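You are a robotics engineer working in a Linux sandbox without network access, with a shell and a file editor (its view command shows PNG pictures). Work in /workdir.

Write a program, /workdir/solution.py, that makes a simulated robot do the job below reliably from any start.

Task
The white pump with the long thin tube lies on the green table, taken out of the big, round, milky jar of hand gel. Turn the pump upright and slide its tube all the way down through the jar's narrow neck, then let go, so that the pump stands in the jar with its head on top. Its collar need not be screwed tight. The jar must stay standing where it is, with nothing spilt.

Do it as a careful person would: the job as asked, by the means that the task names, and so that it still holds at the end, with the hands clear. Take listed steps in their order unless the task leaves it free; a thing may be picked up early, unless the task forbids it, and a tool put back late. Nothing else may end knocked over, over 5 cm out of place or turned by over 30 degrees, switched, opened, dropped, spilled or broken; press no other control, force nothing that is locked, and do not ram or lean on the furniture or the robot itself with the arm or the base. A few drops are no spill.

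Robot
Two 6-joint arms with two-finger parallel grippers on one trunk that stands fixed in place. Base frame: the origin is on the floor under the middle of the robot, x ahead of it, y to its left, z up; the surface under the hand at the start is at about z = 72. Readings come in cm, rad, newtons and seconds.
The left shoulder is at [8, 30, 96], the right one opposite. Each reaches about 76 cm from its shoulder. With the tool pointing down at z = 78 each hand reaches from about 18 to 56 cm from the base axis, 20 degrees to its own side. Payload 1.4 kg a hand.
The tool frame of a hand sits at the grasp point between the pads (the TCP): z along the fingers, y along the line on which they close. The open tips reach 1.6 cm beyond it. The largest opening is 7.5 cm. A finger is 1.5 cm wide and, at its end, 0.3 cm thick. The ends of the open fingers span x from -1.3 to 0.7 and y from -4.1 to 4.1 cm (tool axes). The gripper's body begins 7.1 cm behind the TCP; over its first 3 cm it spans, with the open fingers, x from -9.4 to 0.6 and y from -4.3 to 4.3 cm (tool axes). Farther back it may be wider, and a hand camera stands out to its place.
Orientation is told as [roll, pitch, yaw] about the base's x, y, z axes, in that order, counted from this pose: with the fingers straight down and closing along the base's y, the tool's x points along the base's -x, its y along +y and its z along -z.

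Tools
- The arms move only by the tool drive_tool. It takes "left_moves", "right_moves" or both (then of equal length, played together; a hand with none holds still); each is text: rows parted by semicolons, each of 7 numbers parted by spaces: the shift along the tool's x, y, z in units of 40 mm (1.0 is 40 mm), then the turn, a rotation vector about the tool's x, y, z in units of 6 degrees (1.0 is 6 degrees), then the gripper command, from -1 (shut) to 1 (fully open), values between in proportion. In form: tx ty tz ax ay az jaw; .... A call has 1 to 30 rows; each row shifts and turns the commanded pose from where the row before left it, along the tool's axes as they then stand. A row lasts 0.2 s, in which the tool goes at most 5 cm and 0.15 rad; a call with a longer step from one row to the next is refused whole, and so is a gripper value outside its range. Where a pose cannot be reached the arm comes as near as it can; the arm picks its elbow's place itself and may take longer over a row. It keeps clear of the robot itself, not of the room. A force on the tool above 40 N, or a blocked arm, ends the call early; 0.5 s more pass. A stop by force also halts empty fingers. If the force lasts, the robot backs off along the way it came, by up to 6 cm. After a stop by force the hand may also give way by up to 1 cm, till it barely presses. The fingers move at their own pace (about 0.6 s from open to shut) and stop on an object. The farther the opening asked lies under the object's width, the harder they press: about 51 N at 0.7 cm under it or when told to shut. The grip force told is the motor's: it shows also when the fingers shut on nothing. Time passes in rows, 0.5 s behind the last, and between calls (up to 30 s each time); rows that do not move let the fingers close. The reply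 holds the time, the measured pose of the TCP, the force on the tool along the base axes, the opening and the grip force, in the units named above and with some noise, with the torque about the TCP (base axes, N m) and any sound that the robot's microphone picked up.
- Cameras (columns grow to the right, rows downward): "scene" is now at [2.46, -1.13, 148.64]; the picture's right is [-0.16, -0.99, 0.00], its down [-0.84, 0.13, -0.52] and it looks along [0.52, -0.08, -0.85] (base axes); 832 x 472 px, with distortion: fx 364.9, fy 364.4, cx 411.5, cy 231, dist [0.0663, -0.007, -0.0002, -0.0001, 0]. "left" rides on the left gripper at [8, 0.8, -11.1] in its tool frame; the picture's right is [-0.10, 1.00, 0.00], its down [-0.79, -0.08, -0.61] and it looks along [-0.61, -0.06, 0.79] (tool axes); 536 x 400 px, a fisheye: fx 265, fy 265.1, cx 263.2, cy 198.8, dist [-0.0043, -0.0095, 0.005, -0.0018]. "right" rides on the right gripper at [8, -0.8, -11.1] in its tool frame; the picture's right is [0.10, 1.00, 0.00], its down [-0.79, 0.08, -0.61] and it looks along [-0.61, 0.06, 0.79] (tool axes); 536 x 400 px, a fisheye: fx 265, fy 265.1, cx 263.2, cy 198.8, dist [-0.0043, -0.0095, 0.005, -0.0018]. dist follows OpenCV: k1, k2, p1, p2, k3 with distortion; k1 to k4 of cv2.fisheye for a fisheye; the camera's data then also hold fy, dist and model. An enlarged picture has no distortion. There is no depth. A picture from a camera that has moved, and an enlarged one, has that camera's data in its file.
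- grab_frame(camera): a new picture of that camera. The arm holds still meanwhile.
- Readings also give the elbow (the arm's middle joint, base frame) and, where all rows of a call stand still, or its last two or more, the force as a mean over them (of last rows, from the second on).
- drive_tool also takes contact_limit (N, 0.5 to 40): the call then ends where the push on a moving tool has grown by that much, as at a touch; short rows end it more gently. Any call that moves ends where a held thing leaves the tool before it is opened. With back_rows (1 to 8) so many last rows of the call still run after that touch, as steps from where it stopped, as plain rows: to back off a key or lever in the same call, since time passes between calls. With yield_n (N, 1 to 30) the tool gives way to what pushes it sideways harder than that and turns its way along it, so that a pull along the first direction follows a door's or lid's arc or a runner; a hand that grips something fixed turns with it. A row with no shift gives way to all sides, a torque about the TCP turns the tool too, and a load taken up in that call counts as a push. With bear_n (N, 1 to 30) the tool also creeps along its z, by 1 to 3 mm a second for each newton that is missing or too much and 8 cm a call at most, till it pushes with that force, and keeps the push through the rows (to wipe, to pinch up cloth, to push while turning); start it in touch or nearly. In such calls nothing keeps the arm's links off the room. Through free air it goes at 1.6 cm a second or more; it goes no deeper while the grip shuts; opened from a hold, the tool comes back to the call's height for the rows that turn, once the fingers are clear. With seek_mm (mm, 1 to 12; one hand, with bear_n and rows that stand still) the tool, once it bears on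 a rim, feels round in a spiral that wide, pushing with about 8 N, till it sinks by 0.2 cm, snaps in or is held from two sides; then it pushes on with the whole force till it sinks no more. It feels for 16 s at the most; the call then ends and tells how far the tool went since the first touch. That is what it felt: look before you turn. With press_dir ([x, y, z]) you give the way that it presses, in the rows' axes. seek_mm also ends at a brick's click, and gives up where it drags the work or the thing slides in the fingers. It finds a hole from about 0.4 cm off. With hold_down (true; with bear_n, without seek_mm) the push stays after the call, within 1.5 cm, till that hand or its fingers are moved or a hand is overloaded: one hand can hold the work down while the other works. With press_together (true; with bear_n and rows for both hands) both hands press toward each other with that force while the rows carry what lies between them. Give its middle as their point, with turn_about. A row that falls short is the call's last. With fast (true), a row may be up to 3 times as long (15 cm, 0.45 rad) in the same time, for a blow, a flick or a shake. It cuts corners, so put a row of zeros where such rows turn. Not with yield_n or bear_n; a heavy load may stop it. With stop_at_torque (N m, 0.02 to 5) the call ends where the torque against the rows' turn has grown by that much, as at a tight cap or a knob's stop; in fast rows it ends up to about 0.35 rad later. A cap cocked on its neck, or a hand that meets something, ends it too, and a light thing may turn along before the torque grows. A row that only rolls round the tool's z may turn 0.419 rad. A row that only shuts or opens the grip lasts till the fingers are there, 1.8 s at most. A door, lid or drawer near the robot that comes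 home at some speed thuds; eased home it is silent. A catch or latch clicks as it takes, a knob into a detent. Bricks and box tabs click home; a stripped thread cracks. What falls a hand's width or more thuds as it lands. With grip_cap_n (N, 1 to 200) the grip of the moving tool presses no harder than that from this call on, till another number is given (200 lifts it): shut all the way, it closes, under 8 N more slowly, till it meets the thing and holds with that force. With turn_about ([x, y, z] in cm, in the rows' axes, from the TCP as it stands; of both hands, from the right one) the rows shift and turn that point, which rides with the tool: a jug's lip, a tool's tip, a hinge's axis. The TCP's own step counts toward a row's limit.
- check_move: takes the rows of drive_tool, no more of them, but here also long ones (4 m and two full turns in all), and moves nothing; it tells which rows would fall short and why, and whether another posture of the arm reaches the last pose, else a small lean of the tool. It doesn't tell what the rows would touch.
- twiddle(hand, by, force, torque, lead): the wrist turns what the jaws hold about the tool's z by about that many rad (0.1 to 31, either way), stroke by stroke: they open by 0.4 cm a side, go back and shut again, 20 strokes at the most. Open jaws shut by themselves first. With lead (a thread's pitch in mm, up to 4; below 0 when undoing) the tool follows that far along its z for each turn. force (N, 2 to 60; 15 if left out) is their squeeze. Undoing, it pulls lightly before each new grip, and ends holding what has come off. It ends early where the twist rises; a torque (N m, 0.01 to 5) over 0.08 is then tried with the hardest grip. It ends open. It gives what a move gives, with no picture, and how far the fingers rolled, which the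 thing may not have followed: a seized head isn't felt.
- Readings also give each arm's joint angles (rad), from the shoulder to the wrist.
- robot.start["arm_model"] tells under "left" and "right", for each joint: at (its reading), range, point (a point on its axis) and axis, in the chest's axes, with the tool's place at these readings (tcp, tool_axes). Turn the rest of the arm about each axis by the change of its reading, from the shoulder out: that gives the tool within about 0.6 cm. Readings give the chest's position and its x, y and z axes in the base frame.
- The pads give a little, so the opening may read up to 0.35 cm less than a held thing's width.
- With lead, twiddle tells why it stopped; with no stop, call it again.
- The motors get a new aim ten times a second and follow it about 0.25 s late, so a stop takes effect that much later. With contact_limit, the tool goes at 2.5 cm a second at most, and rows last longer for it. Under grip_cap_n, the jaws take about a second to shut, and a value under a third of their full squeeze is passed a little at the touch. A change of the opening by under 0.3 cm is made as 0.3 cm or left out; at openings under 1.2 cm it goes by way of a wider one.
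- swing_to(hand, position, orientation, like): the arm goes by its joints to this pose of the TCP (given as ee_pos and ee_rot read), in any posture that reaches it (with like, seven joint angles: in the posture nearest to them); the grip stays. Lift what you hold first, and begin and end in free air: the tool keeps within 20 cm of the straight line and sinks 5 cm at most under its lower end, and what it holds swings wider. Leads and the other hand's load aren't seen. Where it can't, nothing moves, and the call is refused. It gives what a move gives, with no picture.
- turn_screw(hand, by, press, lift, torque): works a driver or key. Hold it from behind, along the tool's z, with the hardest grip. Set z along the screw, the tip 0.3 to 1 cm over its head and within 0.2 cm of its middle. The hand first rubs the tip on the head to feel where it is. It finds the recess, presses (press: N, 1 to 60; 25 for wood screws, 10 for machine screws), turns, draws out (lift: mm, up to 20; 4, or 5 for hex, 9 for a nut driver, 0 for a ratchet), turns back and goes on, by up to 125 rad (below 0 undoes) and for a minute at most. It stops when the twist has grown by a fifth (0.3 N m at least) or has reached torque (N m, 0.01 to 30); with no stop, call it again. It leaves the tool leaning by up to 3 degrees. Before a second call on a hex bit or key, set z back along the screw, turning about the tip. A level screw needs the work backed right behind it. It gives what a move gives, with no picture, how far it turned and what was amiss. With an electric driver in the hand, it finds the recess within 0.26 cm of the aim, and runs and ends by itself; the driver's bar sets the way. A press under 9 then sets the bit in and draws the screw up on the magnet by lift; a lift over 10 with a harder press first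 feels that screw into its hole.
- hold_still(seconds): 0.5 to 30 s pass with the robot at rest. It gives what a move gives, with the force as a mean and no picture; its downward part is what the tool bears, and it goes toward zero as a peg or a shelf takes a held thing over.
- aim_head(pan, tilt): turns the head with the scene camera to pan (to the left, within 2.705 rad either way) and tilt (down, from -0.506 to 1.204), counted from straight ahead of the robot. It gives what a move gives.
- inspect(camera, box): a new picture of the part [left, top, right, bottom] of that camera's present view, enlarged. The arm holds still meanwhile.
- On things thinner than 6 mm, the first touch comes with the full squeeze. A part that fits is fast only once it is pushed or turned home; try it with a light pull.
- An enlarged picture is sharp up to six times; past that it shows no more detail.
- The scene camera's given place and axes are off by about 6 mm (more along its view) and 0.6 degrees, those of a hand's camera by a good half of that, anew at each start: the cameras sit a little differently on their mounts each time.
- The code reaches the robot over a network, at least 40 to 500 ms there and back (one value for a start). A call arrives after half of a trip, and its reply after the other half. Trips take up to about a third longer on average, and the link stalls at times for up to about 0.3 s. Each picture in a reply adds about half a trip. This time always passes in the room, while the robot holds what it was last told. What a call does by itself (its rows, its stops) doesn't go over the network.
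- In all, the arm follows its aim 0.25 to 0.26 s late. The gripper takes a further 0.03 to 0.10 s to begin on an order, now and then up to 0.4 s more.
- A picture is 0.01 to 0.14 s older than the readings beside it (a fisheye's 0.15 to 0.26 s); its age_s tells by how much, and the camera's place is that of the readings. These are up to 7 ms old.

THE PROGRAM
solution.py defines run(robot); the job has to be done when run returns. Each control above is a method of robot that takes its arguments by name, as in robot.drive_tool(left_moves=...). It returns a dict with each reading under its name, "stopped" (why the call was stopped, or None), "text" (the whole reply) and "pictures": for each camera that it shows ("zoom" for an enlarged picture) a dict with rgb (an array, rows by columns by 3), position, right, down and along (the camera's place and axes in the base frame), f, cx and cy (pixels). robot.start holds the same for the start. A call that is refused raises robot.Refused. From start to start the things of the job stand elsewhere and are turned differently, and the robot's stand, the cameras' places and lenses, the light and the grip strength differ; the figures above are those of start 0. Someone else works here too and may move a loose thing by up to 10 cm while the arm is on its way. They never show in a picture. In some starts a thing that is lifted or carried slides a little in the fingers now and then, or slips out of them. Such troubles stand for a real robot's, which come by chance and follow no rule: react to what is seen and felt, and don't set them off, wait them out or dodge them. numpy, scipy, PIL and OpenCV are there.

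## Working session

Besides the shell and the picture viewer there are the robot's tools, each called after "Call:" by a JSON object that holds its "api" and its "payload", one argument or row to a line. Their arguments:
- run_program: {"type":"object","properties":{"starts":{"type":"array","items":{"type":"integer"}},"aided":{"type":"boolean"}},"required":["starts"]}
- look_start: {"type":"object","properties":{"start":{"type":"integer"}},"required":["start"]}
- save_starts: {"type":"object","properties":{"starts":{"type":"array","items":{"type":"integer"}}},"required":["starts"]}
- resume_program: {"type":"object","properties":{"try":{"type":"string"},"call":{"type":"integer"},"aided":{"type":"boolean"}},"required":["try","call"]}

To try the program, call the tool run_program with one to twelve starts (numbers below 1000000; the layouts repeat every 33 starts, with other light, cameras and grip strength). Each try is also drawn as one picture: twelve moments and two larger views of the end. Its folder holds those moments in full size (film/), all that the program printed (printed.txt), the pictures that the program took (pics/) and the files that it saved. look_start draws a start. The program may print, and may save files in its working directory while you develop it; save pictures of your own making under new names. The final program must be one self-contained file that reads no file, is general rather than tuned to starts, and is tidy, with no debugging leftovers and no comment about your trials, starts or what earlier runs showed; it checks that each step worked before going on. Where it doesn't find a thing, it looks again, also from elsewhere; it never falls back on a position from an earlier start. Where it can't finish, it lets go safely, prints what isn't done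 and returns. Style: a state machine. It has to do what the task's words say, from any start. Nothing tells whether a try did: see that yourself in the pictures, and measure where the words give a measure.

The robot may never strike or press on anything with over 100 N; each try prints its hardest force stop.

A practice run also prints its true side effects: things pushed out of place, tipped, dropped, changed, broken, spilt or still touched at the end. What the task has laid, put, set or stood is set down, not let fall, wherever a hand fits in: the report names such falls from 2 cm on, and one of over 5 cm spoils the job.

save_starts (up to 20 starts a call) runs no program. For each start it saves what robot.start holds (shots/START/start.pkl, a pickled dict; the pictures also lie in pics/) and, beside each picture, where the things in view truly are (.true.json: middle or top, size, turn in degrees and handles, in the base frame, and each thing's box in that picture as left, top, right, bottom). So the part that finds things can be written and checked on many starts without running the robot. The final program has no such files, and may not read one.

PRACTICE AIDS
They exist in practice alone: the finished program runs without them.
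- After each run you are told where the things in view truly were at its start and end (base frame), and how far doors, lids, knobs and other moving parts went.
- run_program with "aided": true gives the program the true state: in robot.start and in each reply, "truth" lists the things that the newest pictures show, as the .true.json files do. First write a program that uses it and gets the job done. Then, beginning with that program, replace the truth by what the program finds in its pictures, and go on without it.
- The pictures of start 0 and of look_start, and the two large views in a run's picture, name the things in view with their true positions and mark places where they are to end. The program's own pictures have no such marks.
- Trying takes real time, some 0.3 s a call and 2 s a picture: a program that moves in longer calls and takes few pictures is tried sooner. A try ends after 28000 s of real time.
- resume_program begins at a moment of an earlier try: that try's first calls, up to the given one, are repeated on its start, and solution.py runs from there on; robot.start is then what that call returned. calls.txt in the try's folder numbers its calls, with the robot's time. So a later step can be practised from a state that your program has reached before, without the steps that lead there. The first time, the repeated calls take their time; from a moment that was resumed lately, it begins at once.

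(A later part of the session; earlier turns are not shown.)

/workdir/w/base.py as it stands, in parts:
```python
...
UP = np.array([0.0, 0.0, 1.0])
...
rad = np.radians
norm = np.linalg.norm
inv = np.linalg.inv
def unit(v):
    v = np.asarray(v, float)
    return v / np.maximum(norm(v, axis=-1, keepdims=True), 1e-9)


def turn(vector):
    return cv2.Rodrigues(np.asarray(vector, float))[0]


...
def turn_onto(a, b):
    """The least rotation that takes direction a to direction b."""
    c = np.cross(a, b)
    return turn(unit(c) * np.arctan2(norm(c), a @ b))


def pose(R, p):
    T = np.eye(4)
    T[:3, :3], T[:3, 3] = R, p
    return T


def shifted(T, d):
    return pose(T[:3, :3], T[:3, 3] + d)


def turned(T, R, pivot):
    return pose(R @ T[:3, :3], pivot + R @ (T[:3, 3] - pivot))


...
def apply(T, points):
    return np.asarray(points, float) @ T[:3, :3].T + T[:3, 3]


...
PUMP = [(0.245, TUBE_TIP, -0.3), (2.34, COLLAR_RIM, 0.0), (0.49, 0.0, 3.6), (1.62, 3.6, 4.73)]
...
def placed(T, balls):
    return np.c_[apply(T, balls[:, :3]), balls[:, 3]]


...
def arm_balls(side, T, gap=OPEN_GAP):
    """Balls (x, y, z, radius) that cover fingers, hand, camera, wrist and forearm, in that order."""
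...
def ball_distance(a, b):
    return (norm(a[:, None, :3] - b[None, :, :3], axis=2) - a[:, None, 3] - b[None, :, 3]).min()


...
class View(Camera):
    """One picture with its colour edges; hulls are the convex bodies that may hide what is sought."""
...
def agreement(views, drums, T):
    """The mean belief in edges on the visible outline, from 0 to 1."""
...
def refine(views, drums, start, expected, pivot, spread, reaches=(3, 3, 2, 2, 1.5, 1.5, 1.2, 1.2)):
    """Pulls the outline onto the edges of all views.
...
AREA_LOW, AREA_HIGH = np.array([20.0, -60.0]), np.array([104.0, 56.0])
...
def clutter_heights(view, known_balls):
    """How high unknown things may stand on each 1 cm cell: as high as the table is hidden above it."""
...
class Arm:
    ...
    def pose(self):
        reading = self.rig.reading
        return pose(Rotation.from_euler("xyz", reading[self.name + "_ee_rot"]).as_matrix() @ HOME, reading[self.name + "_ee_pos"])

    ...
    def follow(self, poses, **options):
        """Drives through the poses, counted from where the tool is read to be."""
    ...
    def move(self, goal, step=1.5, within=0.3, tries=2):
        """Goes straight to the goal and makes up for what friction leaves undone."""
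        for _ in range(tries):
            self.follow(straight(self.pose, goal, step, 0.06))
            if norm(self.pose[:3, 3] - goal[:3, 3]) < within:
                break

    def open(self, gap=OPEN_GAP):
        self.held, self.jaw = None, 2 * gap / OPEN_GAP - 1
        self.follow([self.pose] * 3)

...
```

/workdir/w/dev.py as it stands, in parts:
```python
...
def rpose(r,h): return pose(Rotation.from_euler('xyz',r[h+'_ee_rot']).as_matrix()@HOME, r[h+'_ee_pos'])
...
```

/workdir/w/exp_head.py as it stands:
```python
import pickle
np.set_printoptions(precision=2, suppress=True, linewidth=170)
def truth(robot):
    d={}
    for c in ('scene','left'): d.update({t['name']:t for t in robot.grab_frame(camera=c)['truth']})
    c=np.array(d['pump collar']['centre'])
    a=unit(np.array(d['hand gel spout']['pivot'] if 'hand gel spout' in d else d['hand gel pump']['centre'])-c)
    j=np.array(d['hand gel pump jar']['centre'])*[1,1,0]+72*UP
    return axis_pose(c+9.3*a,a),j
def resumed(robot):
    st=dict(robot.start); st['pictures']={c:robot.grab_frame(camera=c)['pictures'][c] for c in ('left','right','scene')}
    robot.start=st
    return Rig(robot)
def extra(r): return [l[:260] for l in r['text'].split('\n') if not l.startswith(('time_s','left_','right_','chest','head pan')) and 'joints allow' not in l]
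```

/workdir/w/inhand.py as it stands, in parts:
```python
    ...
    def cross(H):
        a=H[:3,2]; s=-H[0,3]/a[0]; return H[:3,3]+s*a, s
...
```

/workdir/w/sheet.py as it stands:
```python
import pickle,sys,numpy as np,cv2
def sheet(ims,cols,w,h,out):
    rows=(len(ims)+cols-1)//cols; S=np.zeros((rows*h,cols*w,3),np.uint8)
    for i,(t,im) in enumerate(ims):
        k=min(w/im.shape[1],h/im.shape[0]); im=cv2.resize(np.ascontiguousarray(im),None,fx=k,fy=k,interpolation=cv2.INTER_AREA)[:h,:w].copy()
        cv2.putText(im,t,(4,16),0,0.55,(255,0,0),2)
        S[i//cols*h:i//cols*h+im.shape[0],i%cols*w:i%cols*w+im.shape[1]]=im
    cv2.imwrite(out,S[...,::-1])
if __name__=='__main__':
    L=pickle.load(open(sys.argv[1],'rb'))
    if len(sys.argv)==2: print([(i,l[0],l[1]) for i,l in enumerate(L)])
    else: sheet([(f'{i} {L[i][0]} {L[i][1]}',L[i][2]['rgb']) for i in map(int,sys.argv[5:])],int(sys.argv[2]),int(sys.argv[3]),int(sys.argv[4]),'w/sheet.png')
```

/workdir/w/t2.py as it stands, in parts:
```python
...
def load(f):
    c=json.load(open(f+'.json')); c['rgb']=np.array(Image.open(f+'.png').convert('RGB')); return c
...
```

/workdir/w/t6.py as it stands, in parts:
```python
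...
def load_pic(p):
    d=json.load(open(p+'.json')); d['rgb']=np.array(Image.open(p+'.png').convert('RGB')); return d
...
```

```bash
cd /workdir && cat runs/012_start21/out.txt
```

```text
(0, 0) before [ 0.    0.13 21.4 ] [ 0.   -0.01] model [ 0.02  0.08 21.45]
    0.06,-0.09,0.23 0.33,0.06,0.56 -0.12,0.15,0.11 0.03,0.01,0.27 -0.17,-0.05,0.06 -0.09,-0.03,0.01 0.17,0.05,0.17 0.02,0.08,-0.09
    -0.11,0.01,-0.18 -0.06,0.05,0.01 0.17,-0.02,0.26 0.22,0.14,0.43 [0.6, 0.7, 2.1, 2.8]
   after [ 0.19  0.13 21.2 ] [-0.02 -0.01] model [ 0.21  0.13 21.16] jar [ 46.2 -11.4]
(0.15, 0) before [ 0.2   0.03 21.7 ] [ 0.   -0.01] model [ 0.18  0.02 21.63]
    0.06,-0.01,0.21 0.16,0.01,0.57 0.12,-0.01,0.25 0.07,-0.07,0.20 -0.00,-0.01,0.08 0.04,0.00,0.08 0.04,-0.08,-0.08 0.03,0.02,0.08
    -0.00,0.06,0.03 -0.02,-0.04,-0.07 0.02,-0.01,0.14 0.02,0.07,0.33 0.12,0.13,0.54 [2.2, 1.6, 2.2, 2.6, 4.4]
   after [ 0.26  0.16 21.2 ] [-0.01 -0.01] model [ 0.26  0.12 21.08] jar [ 46.2 -11.4]
(0, 0.15) before [ 0.   0.1 21.6] [0. 0.] model [-0.05  0.2  21.59]
    -0.11,0.00,0.07 0.13,0.01,0.45 0.23,-0.05,0.39 -0.08,-0.11,0.10 0.18,0.06,0.39 -0.02,-0.10,-0.26 -0.10,0.03,-0.11 -0.05,0.05,0.04
    0.03,-0.06,-0.09 -0.04,0.04,0.09 -0.06,0.01,0.01 -0.04,0.00,0.00 0.10,-0.01,0.03 0.15,0.04,0.07 0.08,0.03,0.15 0.12,0.03,0.23 [-0.3, -0.3, 0.4, 1.0, 1.7, 1.8, 0.3, 2.2]
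   after [ 0.   0.  20.2] [0. 0.] model [ 0.02  0.08 20.18] jar [ 46.3 -11.3]
(-0.15, 0) before [-0.1  0.  21.7] [0. 0.] model [-0.09  0.01 21.62]
    -0.12,0.13,0.10 -0.05,0.03,0.34 -0.11,0.08,0.27 -0.08,0.05,0.42 0.08,-0.03,0.14 0.13,-0.05,0.21 0.05,-0.01,-0.05 0.06,0.01,0.07
    -0.01,0.03,-0.00 -0.00,-0.04,-0.05 0.01,0.00,0.03 -0.05,0.04,-0.01 0.02,-0.05,-0.12 -0.02,0.01,0.04 0.18,0.07,0.09 0.12,0.04,0.16 [1.7, 1.8, 0.5, 1.7, 0.8, 1.2, 2.1, 2.2]
   after [ 0.   0.  20.2] [0. 0.] model [-0.03  0.04 20.11] jar [ 46.2 -11.5]
(0, -0.15) before [ 0.2 -0.2 21.4] [0. 0.] model [ 0.05 -0.22 21.4 ]
    -0.35,0.06,0.65 -0.07,0.06,1.00 0.23,0.01,0.46 -0.04,-0.06,-0.09 0.09,-0.01,0.05 -0.03,-0.02,-0.25 -0.00,-0.07,-0.19 0.05,-0.07,-0.15
    0.01,0.09,0.07 0.07,0.01,0.22 0.02,-0.01,0.19 -0.02,0.06,0.14 -0.05,0.08,0.09 -0.02,0.04,0.04 -0.01,0.03,-0.03 -0.00,0.01,0.17 [0.3, 0.7, 1.6, 1.9, 1.0, 2.5, 3.3, 3.3]
   after [ 0.   0.  20.2] [0. 0.] model [-0.1  -0.05 20.12] jar [ 46.1 -11.7]
(0.25, 0) before [ 0.36 -0.13 21.3 ] [-0.01  0.01] model [ 0.34  0.04 21.66]
    -0.12,-0.04,1.37 0.29,0.03,1.54 -0.07,-0.00,-0.10 -0.04,-0.04,-0.14 -0.06,0.01,-0.05 -0.05,-0.02,-0.24 0.00,0.01,-0.05 0.09,0.05,0.11
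    0.06,0.10,0.25 0.04,0.13,0.35 [2.4, 2.6]
   after [ 0.26  0.   21.2 ] [-0.01  0.  ] model [ 0.29  0.12 21.5 ] jar [ 46.  -11.9]
(0, 0.25) before [-0.17  0.4  21.6 ] [-0.01  0.  ] model [-0.07  0.28 21.52]
    0.16,-0.26,0.09 0.27,0.10,0.39 -0.05,-0.03,0.15 -0.04,0.03,0.41 -0.12,0.08,-0.07 0.12,0.02,0.10 0.10,0.06,0.21 -0.07,0.03,-0.03
    -0.06,0.01,0.05 -0.04,0.02,0.04 -0.02,-0.03,0.09 0.09,-0.01,0.28 0.15,0.14,0.50 [2.0, 1.4, 2.0, 3.8, 3.8]
   after [ 0.09  0.43 21.2 ] [-0.02 -0.01] model [ 0.14  0.38 21.04] jar [ 46.  -11.9]
(-0.25, 0) before [-0.17  0.1  21.4 ] [-0.01  0.  ] model [-0.12 -0.03 21.48]
    0.09,0.18,0.05 0.18,-0.06,0.37 0.12,-0.10,0.35 0.08,-0.07,0.30 -0.14,-0.04,-0.17 -0.12,-0.02,-0.12 0.14,0.01,0.17 0.13,-0.03,-0.07
    -0.02,0.12,0.08 -0.05,-0.02,0.05 -0.00,0.00,0.21 0.14,0.03,0.33 0.09,-0.03,-0.33 0.08,0.02,-0.10 0.08,0.03,0.11 0.07,0.05,0.28 [1.3, 1.4, 1.3, 2.6, -0.5, 1.7, 2.7, 5.4]
   after [ 0.   0.  20.2] [0. 0.] model [ 0.02  0.05 20.23] jar [ 45.8 -11.9]
(0, -0.25) before [ 0.1 -0.1 21.6] [0. 0.] model [ 0.   -0.16 21.49]
    -0.36,0.09,1.40 0.23,0.18,1.54 -0.13,0.03,0.03 0.08,-0.02,-0.05 -0.08,-0.08,-0.17 -0.08,-0.09,-0.11 -0.02,-0.07,-0.14 0.00,0.09,-0.06
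    0.11,-0.04,0.10 0.23,0.01,0.29 -0.07,0.00,-0.09 -0.03,-0.05,0.02 -0.12,0.08,-0.14 -0.01,-0.02,-0.11 0.02,-0.04,0.07 -0.03,0.02,0.13 [0.9, 2.4, 0.8, 0.8, -0.6, 0.0, 1.2, 3.5]
   after [ 0.   0.  20.2] [0. 0.] model [-0.03 -0.13 20.08] jar [ 45.4 -12.4]
(0, 0) before [ 0.2 -0.1 21.4] [0. 0.] model [ 0.15 -0.03 21.4 ]
    -0.20,-0.05,-0.20 -0.03,-0.02,0.17 0.22,0.13,0.57 0.02,-0.02,0.25 -0.02,-0.01,0.20 -0.03,0.03,0.02 -0.15,-0.11,-0.46 0.15,-0.03,-0.15
    0.18,0.06,0.01 -0.09,-0.03,-0.04 -0.04,0.10,-0.02 -0.05,-0.09,0.13 0.05,0.12,0.37 [1.1, -0.2, -1.4, -1.3, -1.4]
   after [ 0.06  0.   20.9 ] [-0.01  0.  ] model [ 0.05  0.11 20.92] jar [ 45.3 -12.4]
```

```bash
cd /workdir && cat w/base.py w/exp_head.py - > solution.py <<'EOF'
def run(robot):
    rig=resumed(robot); a=rig.right; a.jaw=-1
    f=open('out.txt','w')
    u=unit(a.pose[:3,2]*[1,1,0]); v=np.cross(UP,u)
    for eu,ev,ez in ((0,0,0),(0.3,0,0.2),(0,0.3,0),(-0.3,0,0),(0,-0.3,0.2),(0.25,0.25,-0.2),(-0.25,-0.25,-0.2),(0,0.45,0),(0.2,-0.45,0),(-0.2,0.3,0.3)):
        P,j=truth(robot)
        a.move(shifted(a.pose,[0,0,j[2]+23.5-P[2,3]]),tries=1)
        P,j=truth(robot); H=inv(a.pose)@P
        rim=P[:3,3]-1.6*P[:3,2]; base=turned(a.pose,turn_onto(P[:3,2],UP),rim)
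        def goal(du,dz,tilt):
            return shifted(turned(base,turn(v*rad(tilt)),rim),j+(du+eu)*u+ev*v+(19.6+dz+ez)*UP-rim)
        def rep(tag):
            P2,j2=truth(robot); r=P2[:3,3]-1.6*P2[:3,2]-j2
            print('   ',tag,np.array([r@u,r@v,r[2]-19.6]),'tilt %.0f %.0f'%(np.degrees(P2[:3,2]@u),np.degrees(P2[:3,2]@v)),'jar',(j2-j)[:2],rig.reading['right_contact_force'],file=f)
        print(eu,ev,ez,file=f)
        for dz in (1.6,1.2,0.8,0.4,0.0,-0.3): a.move(goal(0.4,dz,9),tries=1)
        rep('down')
        def go(*gs):
            # open loop from the last goal
            nonlocal last
            ps=[a.pose@inv(last)@g for g in gs]; last=gs[-1]; a.follow(ps)
        last=goal(0.4,-0.3,9)
        go(goal(0.1,-0.35,9),goal(-0.2,-0.4,9),goal(-0.5,-0.45,9)); rep('hook')
        go(goal(-0.5,-0.55,6),goal(-0.4,-0.7,3),goal(-0.3,-0.9,0),goal(-0.2,-1.1,0),goal(0,-1.3,0),goal(0,-1.6,0)); rep('END ')
EOF
```

```text
(no output)
```

Call:
{"api": "resume_program", "payload": {
  "try": "runs/007_start21",
  "call": 57,
  "aided": true
}}

```text
start 21: the program ran to its end; ended at 187 s after 193 calls; force stops 0; side effects: gel jar/cap is still touched; picture: runs/013_start21/film.png
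truly, at the start (base frame, cm): pump collar middle [60.3, 11.6, 75.9], turned 78.0 degrees; hand gel pump jar middle [46.2, -11.4, 81.8], turned 38.0 degrees; measuring jug middle [40.3, -33.2, 79.2], turned -105.0 degrees; sixth empty oval bottle press disc middle [42.4, -52.3, 88.2], turned to 0.0 degrees (shut 0.0, open 22.0); white cap middle [42.4, -52.3, 86.8], turned 65.0 degrees; spray bottle middle [28.3, -11.3, 85.5], turned 135.0 degrees; empty oval bottle middle [42.4, -52.3, 79.7], turned 65.0 degrees; funnel middle [20.5, -43.1, 76.4], turned 165.0 degrees; fourth empty oval bottle press disc middle [48.4, -58.3, 88.2], turned to 0.0 degrees (shut 0.0, open 22.0); white cap middle [48.4, -58.3, 86.8], turned 51.0 degrees; white cap middle [35.4, -59.4, 86.8], turned 58.0 degrees; empty oval bottle middle [48.4, -58.3, 79.7], turned 51.0 degrees; empty oval bottle middle [35.4, -59.4, 79.7], turned 58.0 degrees; kitchen scale middle [66.5, -43.8, 72.9], turned 45.0 degrees; hand gel spout middle [69.3, 22.2, 72.8], turned to -0.0 degrees (shut -180.0, open 180.0); white cap middle [41.4, -65.4, 86.8], turned 44.0 degrees
truly, at the end (base frame, cm): pump collar middle [45.8, -11.6, 82.9], turned 149.0 degrees; hand gel pump jar middle [45.8, -11.6, 81.9], turned 38.0 degrees; hand gel pump middle [45.8, -11.6, 96.2], slid to -0.0 (shut 0.0, open 2.5); hand gel spout middle [48.2, -7.6, 96.4], turned to 0.0 degrees (shut -180.0, open 180.0); spray bottle trigger middle [30.9, -13.9, 94.5], turned to -0.0 degrees (shut 0.0, open 20.0); spray bottle middle [28.3, -11.3, 85.5], turned 135.0 degrees; measuring jug middle [40.3, -33.2, 79.2], turned -105.0 degrees; blue ink pad middle [73.7, 11.2, 72.6], turned 134.0 degrees; rubber stamp middle [81.3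, 0.7, 75.9], turned 45.0 degrees; kitchen scale middle [66.5, -43.8, 72.9], turned 45.0 degrees; empty oval bottle middle [42.4, -52.3, 79.7], turned 65.0 degrees; funnel middle [20.5, -43.1, 76.4], turned 165.0 degrees
truly, parts that move: sixth empty oval bottle press disc turns from 0 (shut) to 22 (open) degrees: 0 at the start, 0 to 0 on the way, 0 at the end; fourth empty oval bottle press disc turns from 0 (shut) to 22 (open) degrees: 0 at the start, 0 to 0 on the way, 0 at the end; hand gel spout turns from -180 (shut) to 180 (open) degrees: -0 at the start, -0 to -0 on the way, 0 at the end; hand gel pump slides from 0 (shut) to 25 (open) mm: -0 at the start, -0 to -0 on the way, -0 at the end; spray bottle trigger turns from 0 (shut) to 20 (open) degrees: -0 at the start, -0 to -0 on the way, -0 at the end
```

```bash
cd /workdir && cat runs/013_start21/out.txt
```

```text
0 0 0
    down [ 0.27 -0.03 -0.21] tilt 10 -0 jar [0. 0.] [-2.5, -1.8, 1.4]
    hook [-0.12  0.05 -0.6 ] tilt 9 0 jar [0. 0.] [0.4, 0.6, -0.3]
    END  [ 0.  0. -1.] tilt 0 0 jar [0. 0.] [0.2, -2.2, 5.3]
0.3 0 0.2
    down [ 0.66  0.01 -0.19] tilt 9 0 jar [0. 0.] [5.0, 0.8, 1.4]
    hook [ 0.59  0.01 -0.18] tilt 8 1 jar [0. 0.] [2.5, 1.7, 2.2]
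    END  [ 0.87 -0.19 -0.01] tilt -2 1 jar [0. 0.] [1.0, -1.5, 4.8]
0 0.3 0
    down [ 0.51  0.24 -0.09] tilt 9 1 jar [0. 0.] [-2.6, -0.4, 2.3]
    hook [ 0.07  0.1  -0.18] tilt 8 1 jar [0. 0.] [-0.3, 0.9, 2.2]
    END  [ 0.  0. -1.] tilt 0 0 jar [-0.2 -0.1] [-0.4, -1.9, 5.6]
-0.3 0 0
    down [ 0.16 -0.08 -0.19] tilt 8 1 jar [0. 0.] [-0.6, -0.9, 3.5]
    hook [ 0.16 -0.13 -0.17] tilt 8 1 jar [0. 0.] [1.3, 0.8, 3.3]
    END  [ 0.  0. -1.] tilt 0 0 jar [ 0.  -0.1] [1.4, -2.0, 6.8]
0 -0.3 0.2
    down [ 0.58 -0.42 -0.08] tilt 8 0 jar [0. 0.] [3.0, -1.3, 3.8]
    hook [ 0.66 -0.38 -0.06] tilt 7 1 jar [0. 0.] [4.4, 1.4, 3.2]
    END  [ 0.85 -0.56 -0.01] tilt -2 1 jar [0. 0.] [0.3, -0.9, 6.0]
0.25 0.25 -0.2
    down [ 0.75  0.04 -0.19] tilt 9 1 jar [0. 0.] [-0.7, -0.3, 1.8]
    hook [ 0.72  0.1  -0.17] tilt 8 1 jar [0. 0.] [2.1, 1.3, 2.7]
    END  [0.87 0.05 0.09] tilt -3 1 jar [0. 0.] [3.4, -1.7, 7.3]
-0.25 -0.25 -0.2
    down [ 0.51 -0.37 -0.07] tilt 8 0 jar [0. 0.] [4.7, 0.1, 3.2]
    hook [ 0.48 -0.31 -0.05] tilt 7 1 jar [0. 0.] [3.5, 2.2, 2.9]
    END  [ 0.43 -0.29  0.09] tilt -3 1 jar [0. 0.] [2.1, -0.6, 6.4]
0 0.45 0
    down [0.46 0.43 0.01] tilt 9 1 jar [0. 0.] [-0.2, -1.2, 2.1]
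    hook [0.32 0.36 0.02] tilt 8 1 jar [0. 0.] [1.4, 1.4, 1.6]
    END  [0.74 0.19 0.09] tilt -3 1 jar [0. 0.] [2.3, -0.7, 5.0]
0.2 -0.45 0
    down [ 0.74 -0.38 -0.09] tilt 9 0 jar [0. 0.] [-0.2, 0.3, 2.8]
    hook [ 0.62 -0.25 -0.05] tilt 6 0 jar [0. 0.] [6.2, 0.9, 1.9]
    END  [ 0.81 -0.41 -0.01] tilt -3 1 jar [0. 0.] [-4.9, -1.3, 4.7]
-0.2 0.3 0.3
    down [0.23 0.33 0.  ] tilt 9 0 jar [0. 0.] [-1.2, 0.4, 1.0]
    hook [-0.08  0.11  0.11] tilt 9 1 jar [0. 0.] [0.8, 2.0, 1.9]
    END  [-0.01  0.06 -1.  ] tilt -0 0 jar [-0.1  0. ] [-0.3, -0.1, 2.2]
```

```bash
cd /workdir && cat w/base.py w/exp_head.py - > solution.py <<'EOF'
def run(robot):
    rig=resumed(robot); a=rig.right; a.jaw=-1
    f=open('out.txt','w')
    u=unit(a.pose[:3,2]*[1,1,0]); v=np.cross(UP,u)
    for eu,ev,ez in ((0,0,0),(0.3,0,0.2),(0,0.3,0),(-0.3,0,0),(0,-0.3,0.2),(0.25,0.25,-0.2),(-0.25,-0.25,-0.2),(0,0.45,0),(0.2,-0.45,0),(-0.2,0.3,0.3)):
        P,j=truth(robot)
        a.move(shifted(a.pose,[0,0,j[2]+23.5-P[2,3]]),tries=1)
        P,j=truth(robot); H=inv(a.pose)@P
        rim=P[:3,3]-1.6*P[:3,2]; base=turned(a.pose,turn_onto(P[:3,2],UP),rim)
        def goal(du,dz,tilt):
            return shifted(turned(base,turn(v*rad(tilt)),rim),j+(du+eu)*u+ev*v+(19.6+dz+ez)*UP-rim)
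        def rep(tag):
            P2,j2=truth(robot); r=P2[:3,3]-1.6*P2[:3,2]-j2; m=apply(a.pose@H,[0,0,-1.6])-j
            print('   ',tag,np.array([r@u,r@v,r[2]-19.6]),'model',np.array([m@u,m@v,m[2]-19.6]),'tilt %.0f %.0f'%(np.degrees(P2[:3,2]@u),np.degrees(P2[:3,2]@v)),'jar',(j2-j)[:2],rig.reading['right_contact_force'],file=f)
        def rimz(T): return apply(T@H,[0,0,-1.6])[2]
        def side(G,dz):
            a.follow([shifted(G,(rimz(a.pose)+dz-rimz(G))*UP)])
        print(eu,ev,ez,file=f)
        for dz in (1.6,1.1,0.6,0.2,-0.1): a.move(goal(0.6,dz,13),tries=1)
        rep('down')
        for du in (0.2,-0.1,-0.4,-0.45): side(goal(du,0,13),-0.05)
        rep('hook')
        for t in (9,5,2,0): side(goal(-0.35,0,t),-0.15)
        rep('flat')
        for k in range(3): side(goal(0,0,0),-0.4)
        rep('END ')
EOF
```

```text
(no output)
```

Call:
{"api": "resume_program", "payload": {
  "try": "runs/007_start21",
  "call": 57,
  "aided": true
}}

```text
start 21: the program ran to its end; ended at 243 s after 293 calls; force stops 0; side effects: gel jar is still touched; gel jar/cap is still touched; picture: runs/014_start21/film.png
truly, at the start (base frame, cm): pump collar middle [60.3, 11.6, 75.9], turned 78.0 degrees; hand gel pump jar middle [46.2, -11.4, 81.8], turned 38.0 degrees; measuring jug middle [40.3, -33.2, 79.2], turned -105.0 degrees; sixth empty oval bottle press disc middle [42.4, -52.3, 88.2], turned to 0.0 degrees (shut 0.0, open 22.0); white cap middle [42.4, -52.3, 86.8], turned 65.0 degrees; spray bottle middle [28.3, -11.3, 85.5], turned 135.0 degrees; empty oval bottle middle [42.4, -52.3, 79.7], turned 65.0 degrees; funnel middle [20.5, -43.1, 76.4], turned 165.0 degrees; fourth empty oval bottle press disc middle [48.4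, -58.3, 88.2], turned to 0.0 degrees (shut 0.0, open 22.0); white cap middle [48.4, -58.3, 86.8], turned 51.0 degrees; white cap middle [35.4, -59.4, 86.8], turned 58.0 degrees; empty oval bottle middle [48.4, -58.3, 79.7], turned 51.0 degrees; empty oval bottle middle [35.4, -59.4, 79.7], turned 58.0 degrees; kitchen scale middle [66.5, -43.8, 72.9], turned 45.0 degrees; hand gel spout middle [69.3, 22.2, 72.8], turned to -0.0 degrees (shut -180.0, open 180.0); white cap middle [41.4, -65.4, 86.8], turned 44.0 degrees
truly, at the end (base frame, cm): pump collar middle [43.7, -14.7, 82.9], turned 146.0 degrees; hand gel pump jar middle [43.7, -14.7, 81.8], turned 34.0 degrees; hand gel pump middle [43.6, -14.7, 96.2], slid to -0.0 (shut 0.0, open 2.5); hand gel spout middle [46.2, -10.8, 96.4], turned to -0.0 degrees (shut -180.0, open 180.0); spray bottle trigger middle [30.9, -13.9, 94.5], turned to -0.0 degrees (shut 0.0, open 20.0); spray bottle middle [28.3, -11.3, 85.5], turned 135.0 degrees; measuring jug middle [40.3, -33.2, 79.2], turned -105.0 degrees; sixth empty oval bottle press disc middle [42.4, -52.3, 88.2], turned to 0.0 degrees (shut 0.0, open 22.0); white cap middle [42.4, -52.3, 86.8], turned 65.0 degrees; empty oval bottle middle [42.4, -52.3, 79.7], turned 65.0 degrees; funnel middle [20.5, -43.1, 76.4], turned 165.0 degrees; kitchen scale middle [66.5, -43.8, 72.9], turned 45.0 degrees; blue ink pad middle [73.7, 11.2, 72.6], turned 134.0 degrees; rubber stamp middle [81.3, 0.7, 75.9], turned 45.0 degrees
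truly, parts that move: sixth empty oval bottle press disc turns from 0 (shut) to 22 (open) degrees: 0 at the start, 0 to 0 on the way, 0 at the end; fourth empty oval bottle press disc turns from 0 (shut) to 22 (open) degrees: 0 at the start, 0 to 0 on the way, 0 at the end; hand gel spout turns from -180 (shut) to 180 (open) degrees: -0 at the start, -0.1 to 0.1 on the way, -0 at the end; hand gel pump slides from 0 (shut) to 25 (open) mm: -0 at the start, -0 to -0 on the way, -0 at the end; spray bottle trigger turns from 0 (shut) to 20 (open) degrees: -0 at the start, -0 to -0 on the way, -0 at the end
```

```bash
cd /workdir && cat runs/014_start21/out.txt
```

```text
0 0 0
    down [ 0.53 -0.07 -0.2 ] model [ 0.63 -0.01 -0.11] tilt 13 1 jar [0. 0.] [-0.9, -0.8, 1.2]
    hook [-0.16  0.04 -0.48] model [-0.3   0.01 -0.45] tilt 12 1 jar [0. 0.] [1.7, 1.8, -0.5]
    flat [-0.06  0.   -0.9 ] model [-0.33 -0.03 -0.99] tilt -1 1 jar [-0.1 -0.1] [4.0, 3.5, -0.6]
    END  [ 0.  0. -1.] model [-0.16  0.02 -1.15] tilt 0 0 jar [ 0.  -0.2] [-4.2, 0.4, 4.0]
0.3 0 0.2
    down [ 0.85 -0.12  0.1 ] model [ 0.9  -0.03  0.16] tilt 13 -0 jar [0. 0.] [-0.7, 0.3, 0.5]
    hook [-0.2   0.02 -0.6 ] model [-0.31  0.03 -0.52] tilt 13 0 jar [0. 0.] [3.1, 1.1, -0.7]
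    flat [-0.04 -0.01 -0.91] model [-0.08 -0.04 -1.04] tilt -2 -1 jar [0.  0.1] [2.8, 1.5, 1.0]
    END  [ 0.01 -0.04 -0.91] model [ 0.18  0.07 -1.11] tilt -3 -0 jar [0.  0.1] [-4.9, -3.0, 5.4]
0 0.3 0
    down [ 0.83  0.25 -0.09] model [ 0.68  0.28 -0.07] tilt 12 1 jar [0. 0.] [-6.4, -1.0, -0.1]
    hook [-0.16  0.04 -0.38] model [-0.38  0.04 -0.26] tilt 12 1 jar [0. 0.] [3.8, 0.7, 0.0]
    flat [-0.07  0.04 -1.  ] model [-0.51  0.28 -1.04] tilt -1 0 jar [-0.3 -0.2] [6.2, 1.6, 0.5]
    END  [ 0.  0. -1.] model [-0.24  0.34 -1.13] tilt 0 0 jar [-0.3 -0.2] [-2.4, -3.8, 6.3]
-0.3 0 0
    down [ 0.43 -0.05 -0.2 ] model [ 0.37 -0.02  0.01] tilt 13 0 jar [-0.1  0.1] [0.9, -0.3, 0.8]
    hook [-0.2  -0.06 -0.67] model [-0.38 -0.09 -0.52] tilt 12 2 jar [-0.1  0.1] [6.7, 3.7, -0.5]
    flat [-0.    0.01 -0.8 ] model [-0.72 -0.01 -0.86] tilt -0 1 jar [-0.2 -0.4] [8.4, 4.6, -0.7]
    END  [ 0.  0. -1.] model [-0.44  0.09 -1.1 ] tilt 0 0 jar [-0.2 -0.4] [-6.4, -0.6, 3.8]
0 -0.3 0.2
    down [ 0.53 -0.32  0.02] model [ 0.72 -0.3   0.39] tilt 12 1 jar [0. 0.] [4.1, 0.0, 3.1]
    hook [-0.2  -0.01  0.03] model [-0.24 -0.09  0.32] tilt 12 1 jar [0. 0.] [-0.8, 4.6, -0.7]
    flat [-0.2  -0.03 -0.5 ] model [-0.44 -0.17 -0.28] tilt -0 1 jar [ 0.  -0.1] [3.5, 6.3, 1.1]
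    END  [ 0.  0. -1.] model [-0.34 -0.23 -0.84] tilt 0 0 jar [ 0.  -0.3] [-5.4, 1.4, 4.3]
0.25 0.25 -0.2
    down [ 0.81  0.04 -0.29] model [ 0.92  0.06 -0.02] tilt 13 1 jar [0. 0.] [2.0, 0.5, 3.7]
    hook [-0.11  0.05 -0.59] model [-0.09  0.06 -0.32] tilt 13 1 jar [0. 0.] [9.8, 3.5, 0.9]
    flat [ 0.  0. -1.] model [-0.36  0.38 -0.8 ] tilt 0 0 jar [-0.4 -0.3] [7.1, 1.0, 3.0]
    END  [ 0.  0. -1.] model [-0.1   0.46 -0.9 ] tilt 0 0 jar [-0.4 -0.3] [-1.3, -5.4, 9.0]
-0.25 -0.25 -0.2
    down [ 0.61 -0.22 -0.09] model [ 0.43 -0.25  0.03] tilt 13 0 jar [0. 0.] [2.9, 0.3, 4.7]
    hook [-0.08 -0.1  -0.37] model [-0.61 -0.18 -0.26] tilt 12 0 jar [-0.1 -0.1] [4.3, 4.8, 0.1]
    flat [ 0.01 -0.04 -0.9 ] model [-0.58 -0.16 -0.98] tilt -0 0 jar [-0.1 -0.2] [3.9, 4.9, 1.5]
    END  [ 0.  0. -1.] model [-0.51 -0.14 -1.15] tilt 0 0 jar [-0.1 -0.3] [-5.1, -2.0, 4.5]
0 0.45 0
    down [ 0.43  0.2  -0.11] model [ 0.68  0.39 -0.06] tilt 13 -0 jar [0. 0.] [0.8, -0.4, 1.4]
    hook [-0.06  0.06 -0.18] model [-0.1   0.24 -0.22] tilt 12 1 jar [0. 0.] [1.2, 3.3, -1.4]
    flat [-0.17  0.12 -0.6 ] model [-0.53  0.37 -0.62] tilt 0 0 jar [-0.2 -0.4] [10.1, 2.9, -1.2]
    END  [ 0.  0. -1.] model [-0.28  0.58 -1.11] tilt 0 0 jar [-0.4 -0.5] [-2.1, -0.8, 3.1]
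0.2 -0.45 0
    down [ 1.01 -0.34 -0.1 ] model [ 0.78 -0.49 -0.01] tilt 13 0 jar [0. 0.] [0.4, 1.7, 2.9]
    hook [ 0.48 -0.35 -0.08] model [ 0.05 -0.42  0.04] tilt 12 -0 jar [-0.1  0. ] [3.3, 3.6, 2.2]
    flat [-0.07 -0.13 -0.1 ] model [-0.39 -0.32 -0.23] tilt 0 -1 jar [0. 0.] [2.5, 0.0, 4.3]
    END  [-0.03 -0.12 -0.1 ] model [-0.11 -0.29 -0.3 ] tilt -0 -1 jar [0. 0.] [-2.5, -6.3, 11.8]
-0.2 0.3 0.3
    down [0.61 0.33 0.11] model [0.44 0.32 0.29] tilt 13 -0 jar [0. 0.] [-3.8, -0.1, 0.8]
    hook [-0.17  0.08 -0.48] model [-0.34  0.11 -0.26] tilt 12 0 jar [0. 0.] [7.9, 4.1, 0.8]
    flat [-0.16  0.08 -0.8 ] model [-0.51  0.2  -0.75] tilt 0 1 jar [-0.1 -0.1] [6.5, 5.4, -0.4]
    END  [-0.01  0.06 -1.  ] model [-0.3   0.36 -0.99] tilt -0 0 jar [-0.2 -0.2] [-0.2, 1.4, 1.6]
```

```bash
cd /workdir && cat > w/t7.py <<'EOF'
exec(open('/workdir/w/dev.py').read())
runs=['006_start0']+['007_start%d'%s for s in (1,6,16,21,22,28)]
Ls=[[e for e in pickle.load(open(f'runs/{r}/log.pkl','rb')) if e['state']=='pick'] for r in runs]
for r in (0.22,0.245,0.27,0.29,0.31,0.33):
    D=[(r,-19,-0.3)]+PUMP[1:]; out=''; ms=[]
    for L in Ls:
        Ts=[]
        for e in L:
            v=View(e['views'][0],e['views'][0]['hulls']); ex=e['args'][0]
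            T=e['T']
            for k in range(3): T=refine([v],D,T,T,T[:3,3],(2,2,2,.15,.15,.15))
            Ts.append(T); ms.append(agreement([v],D,T))
        out+='  %5.1f %5.1f %5.2f|'%(np.degrees(np.arcsin(Ts[0][2,2])),np.degrees(np.arcsin(Ts[1][2,2])),apply(Ts[1],[0,0,-11])[2]-apply(Ts[0],[0,0,-11])[2])
    print(r,'%.3f'%np.mean(ms),out)
EOF
python3 w/t7.py
cat > w/t8.py <<'EOF'
exec(open('/workdir/w/t6.py').read().split("if __name__")[0])
ims=[]
for run in sys.argv[1:]:
    s=int(run.split('start')[1])
    L=pickle.load(open(f'runs/{run}/log.pkl','rb')); st=L[0]['reading']
    v=View(load_pic(sorted(glob.glob(f'runs/{run}/pics/*scene.png'))[1][:-4]))
    balls=[arm_balls(k,rpose(st,h))+[0,0,0,2] for k,h in ((1,'left'),(-1,'right'))]
    Je=L[1]['jar']
    H=clutter_heights(v,np.vstack(balls+[placed(Je,np.array([[0,0,h,7.5] for h in (1,5,10,15)]))]))
    im=cv2.applyColorMap((H*8.7).astype(np.uint8),cv2.COLORMAP_JET)[::-1,::-1,::-1]; im=cv2.resize(im,None,fx=6,fy=6,interpolation=0)
    for t in json.load(open(f'shots/{s}/pics/000_scene.true.json'))['things']:
        if 'size' in t and t['size'][2]>8:
            c=np.array(t['centre'][:2]); p=((AREA_HIGH-c)[::-1]*6-3).astype(int); cv2.circle(im,p.tolist(),int(t['size'][1]*3),(255,255,255),1)
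    ims+=[(run,v.rgb.astype(np.uint8)),(run,im)]
sheet(ims,2,750,480,'w/out.png')
EOF
python3 w/t8.py 007_start21 007_start16 007_start22
```

```text
0.22 0.721   -10.4  -8.7 -0.19|   -9.5  -7.4 -0.36|   -9.2  -5.9 -0.87|  -10.1  -5.4 -1.08|   -2.1  -0.1  0.02|  -12.6  -4.9 -1.70|   -5.3  -5.9  0.04|
0.245 0.701   -10.0  -8.2 -0.21|   -9.4  -6.6 -0.45|   -9.0  -3.6 -1.26|   -9.8  -2.4 -1.51|   -1.9   0.5  0.05|  -12.4  -3.3 -1.94|   -5.0  -5.5 -0.02|
0.27 0.662    -9.4  -7.2 -0.26|   -9.3  -5.0 -0.69|   -8.9  -2.2 -1.50|   -9.6  -1.2 -1.67|   -1.6   0.8  0.15|  -12.1  -2.2 -2.07|   -4.8  -4.7 -0.21|
0.29 0.634    -8.9  -7.5 -0.15|   -9.3  -9.2  0.03|   -8.9  -0.6 -1.77|   -9.4  -0.1 -1.81|   -1.4  -1.7  0.61|  -12.0  -1.0 -2.24|   -4.7  -3.4 -0.97|
0.31 0.626    -8.1  -9.5  0.37|   -9.5  -8.4 -0.14|   -8.8  -5.3 -0.86|   -9.2   1.9 -2.15|   -1.3  -0.8  0.66|  -11.8   0.1 -2.41|   -4.5  -5.8  1.27|
0.33 0.650    -7.8  -8.9  0.31|   -9.7  -7.6 -0.33|   -9.4  -7.3 -0.61|   -9.2  -7.0 -0.56|   -2.6   0.1 -0.45|  -11.5  -2.5 -1.74|   -4.4  -4.6  0.70|
```

View /workdir/w/out.png

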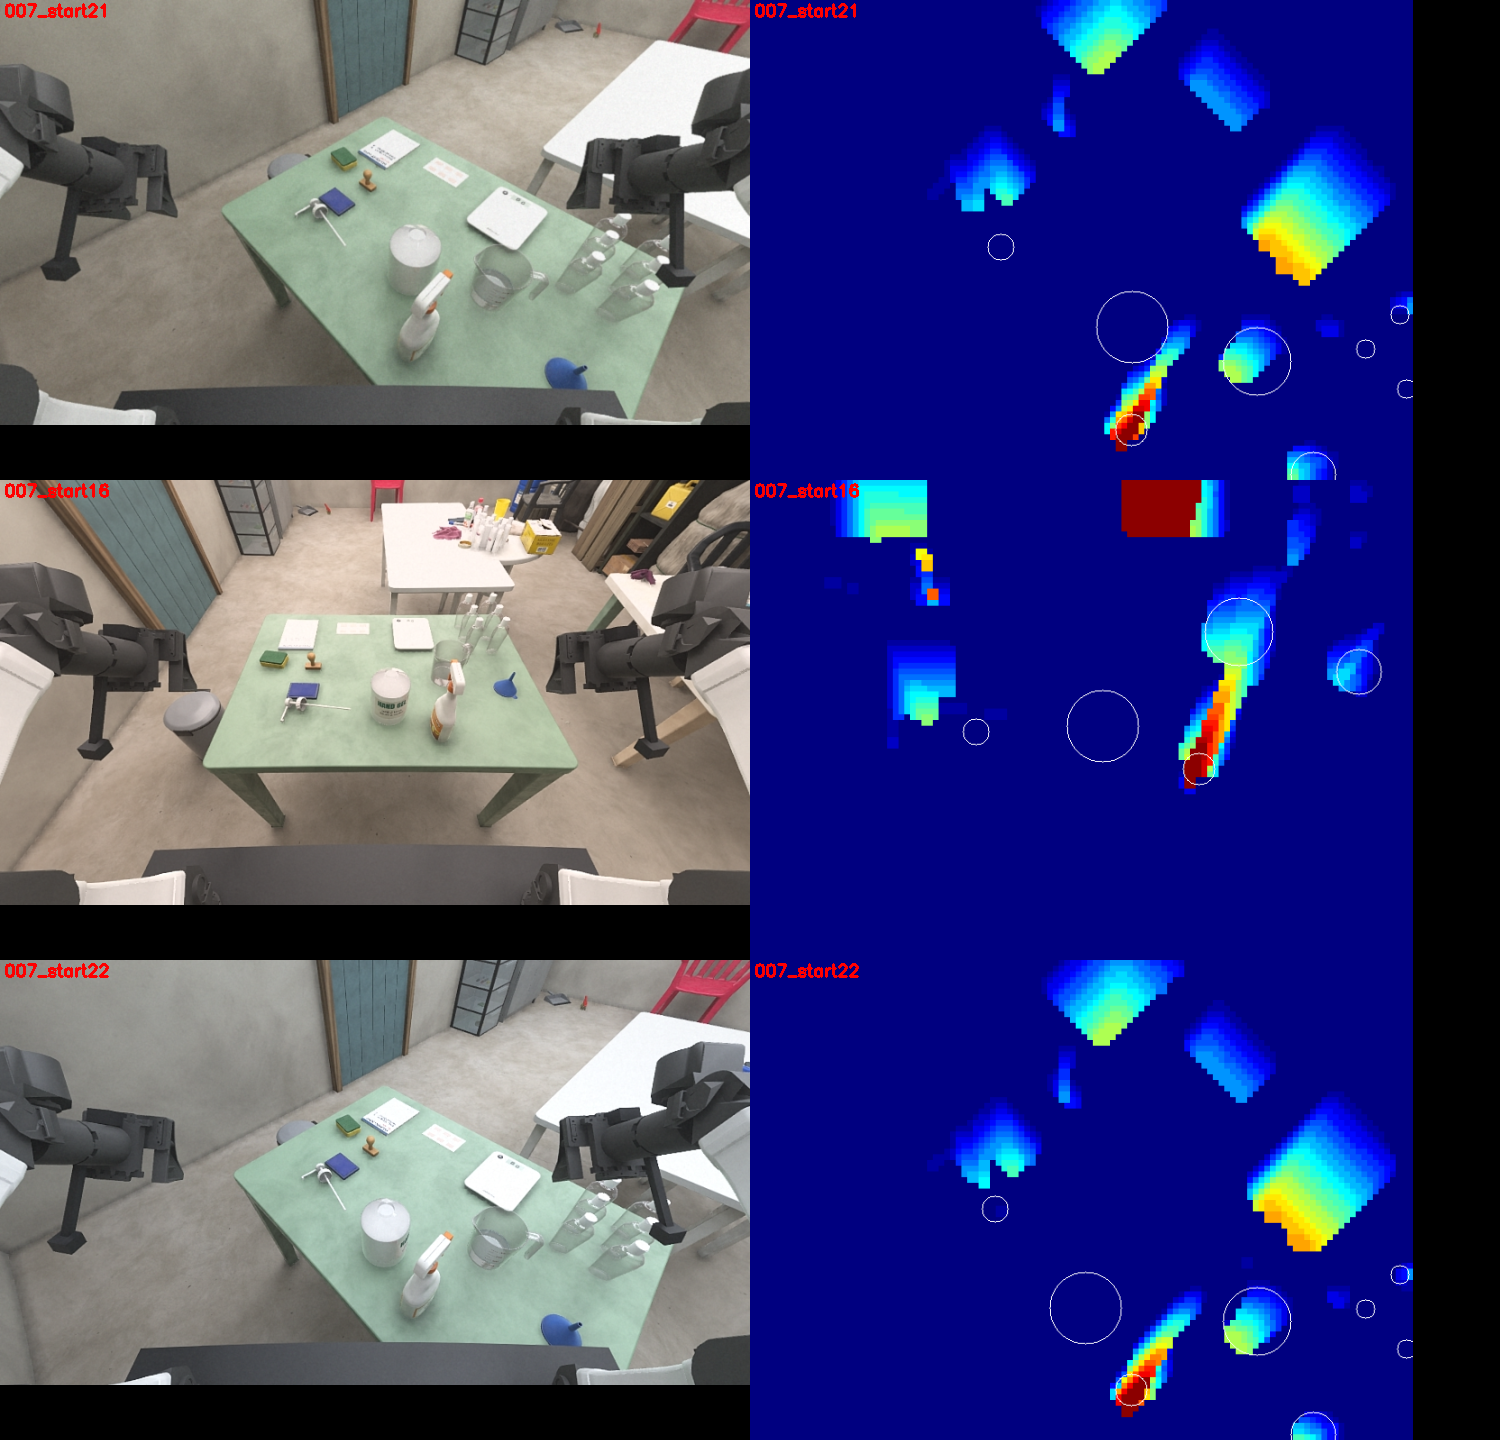

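```bash
cd /workdir && python3 - <<'EOF'
exec(open('/workdir/w/dev.py').read())
L=pickle.load(open('runs/007_start6/log.pkl','rb')); r=L[-1]['reading']
a,b=arm_balls(1,rpose(r,'left')),arm_balls(-1,rpose(r,'right'),4.6)
D=norm(a[:,None,:3]-b[None,:,:3],axis=2)-a[:,None,3]-b[None,:,3]; print(D.min(),np.unravel_index(D.argmin(),D.shape))
for run in ['006_start0']+['007_start%d'%s for s in (6,16,21,22)]:
    L=pickle.load(open(f'runs/{run}/log.pkl','rb')); r=[e for e in L if e['state']=='take'][-2]['reading']
    print(run,ball_distance(arm_balls(1,rpose(r,'left'),.3),arm_balls(-1,rpose(r,'right'))))
EOF
grep -h '!' runs/007_start{0,1,16,22,28}/printed.txt 2>/dev/null | cut -c1-260 | head
```

```text
7.212981196753113 (np.int64(3), np.int64(13))
006_start0 1.6041235635355897
007_start6 4.424532049716841
007_start16 3.7208211951859376
007_start21 1.283870059351023
007_start22 5.690495094467655
```

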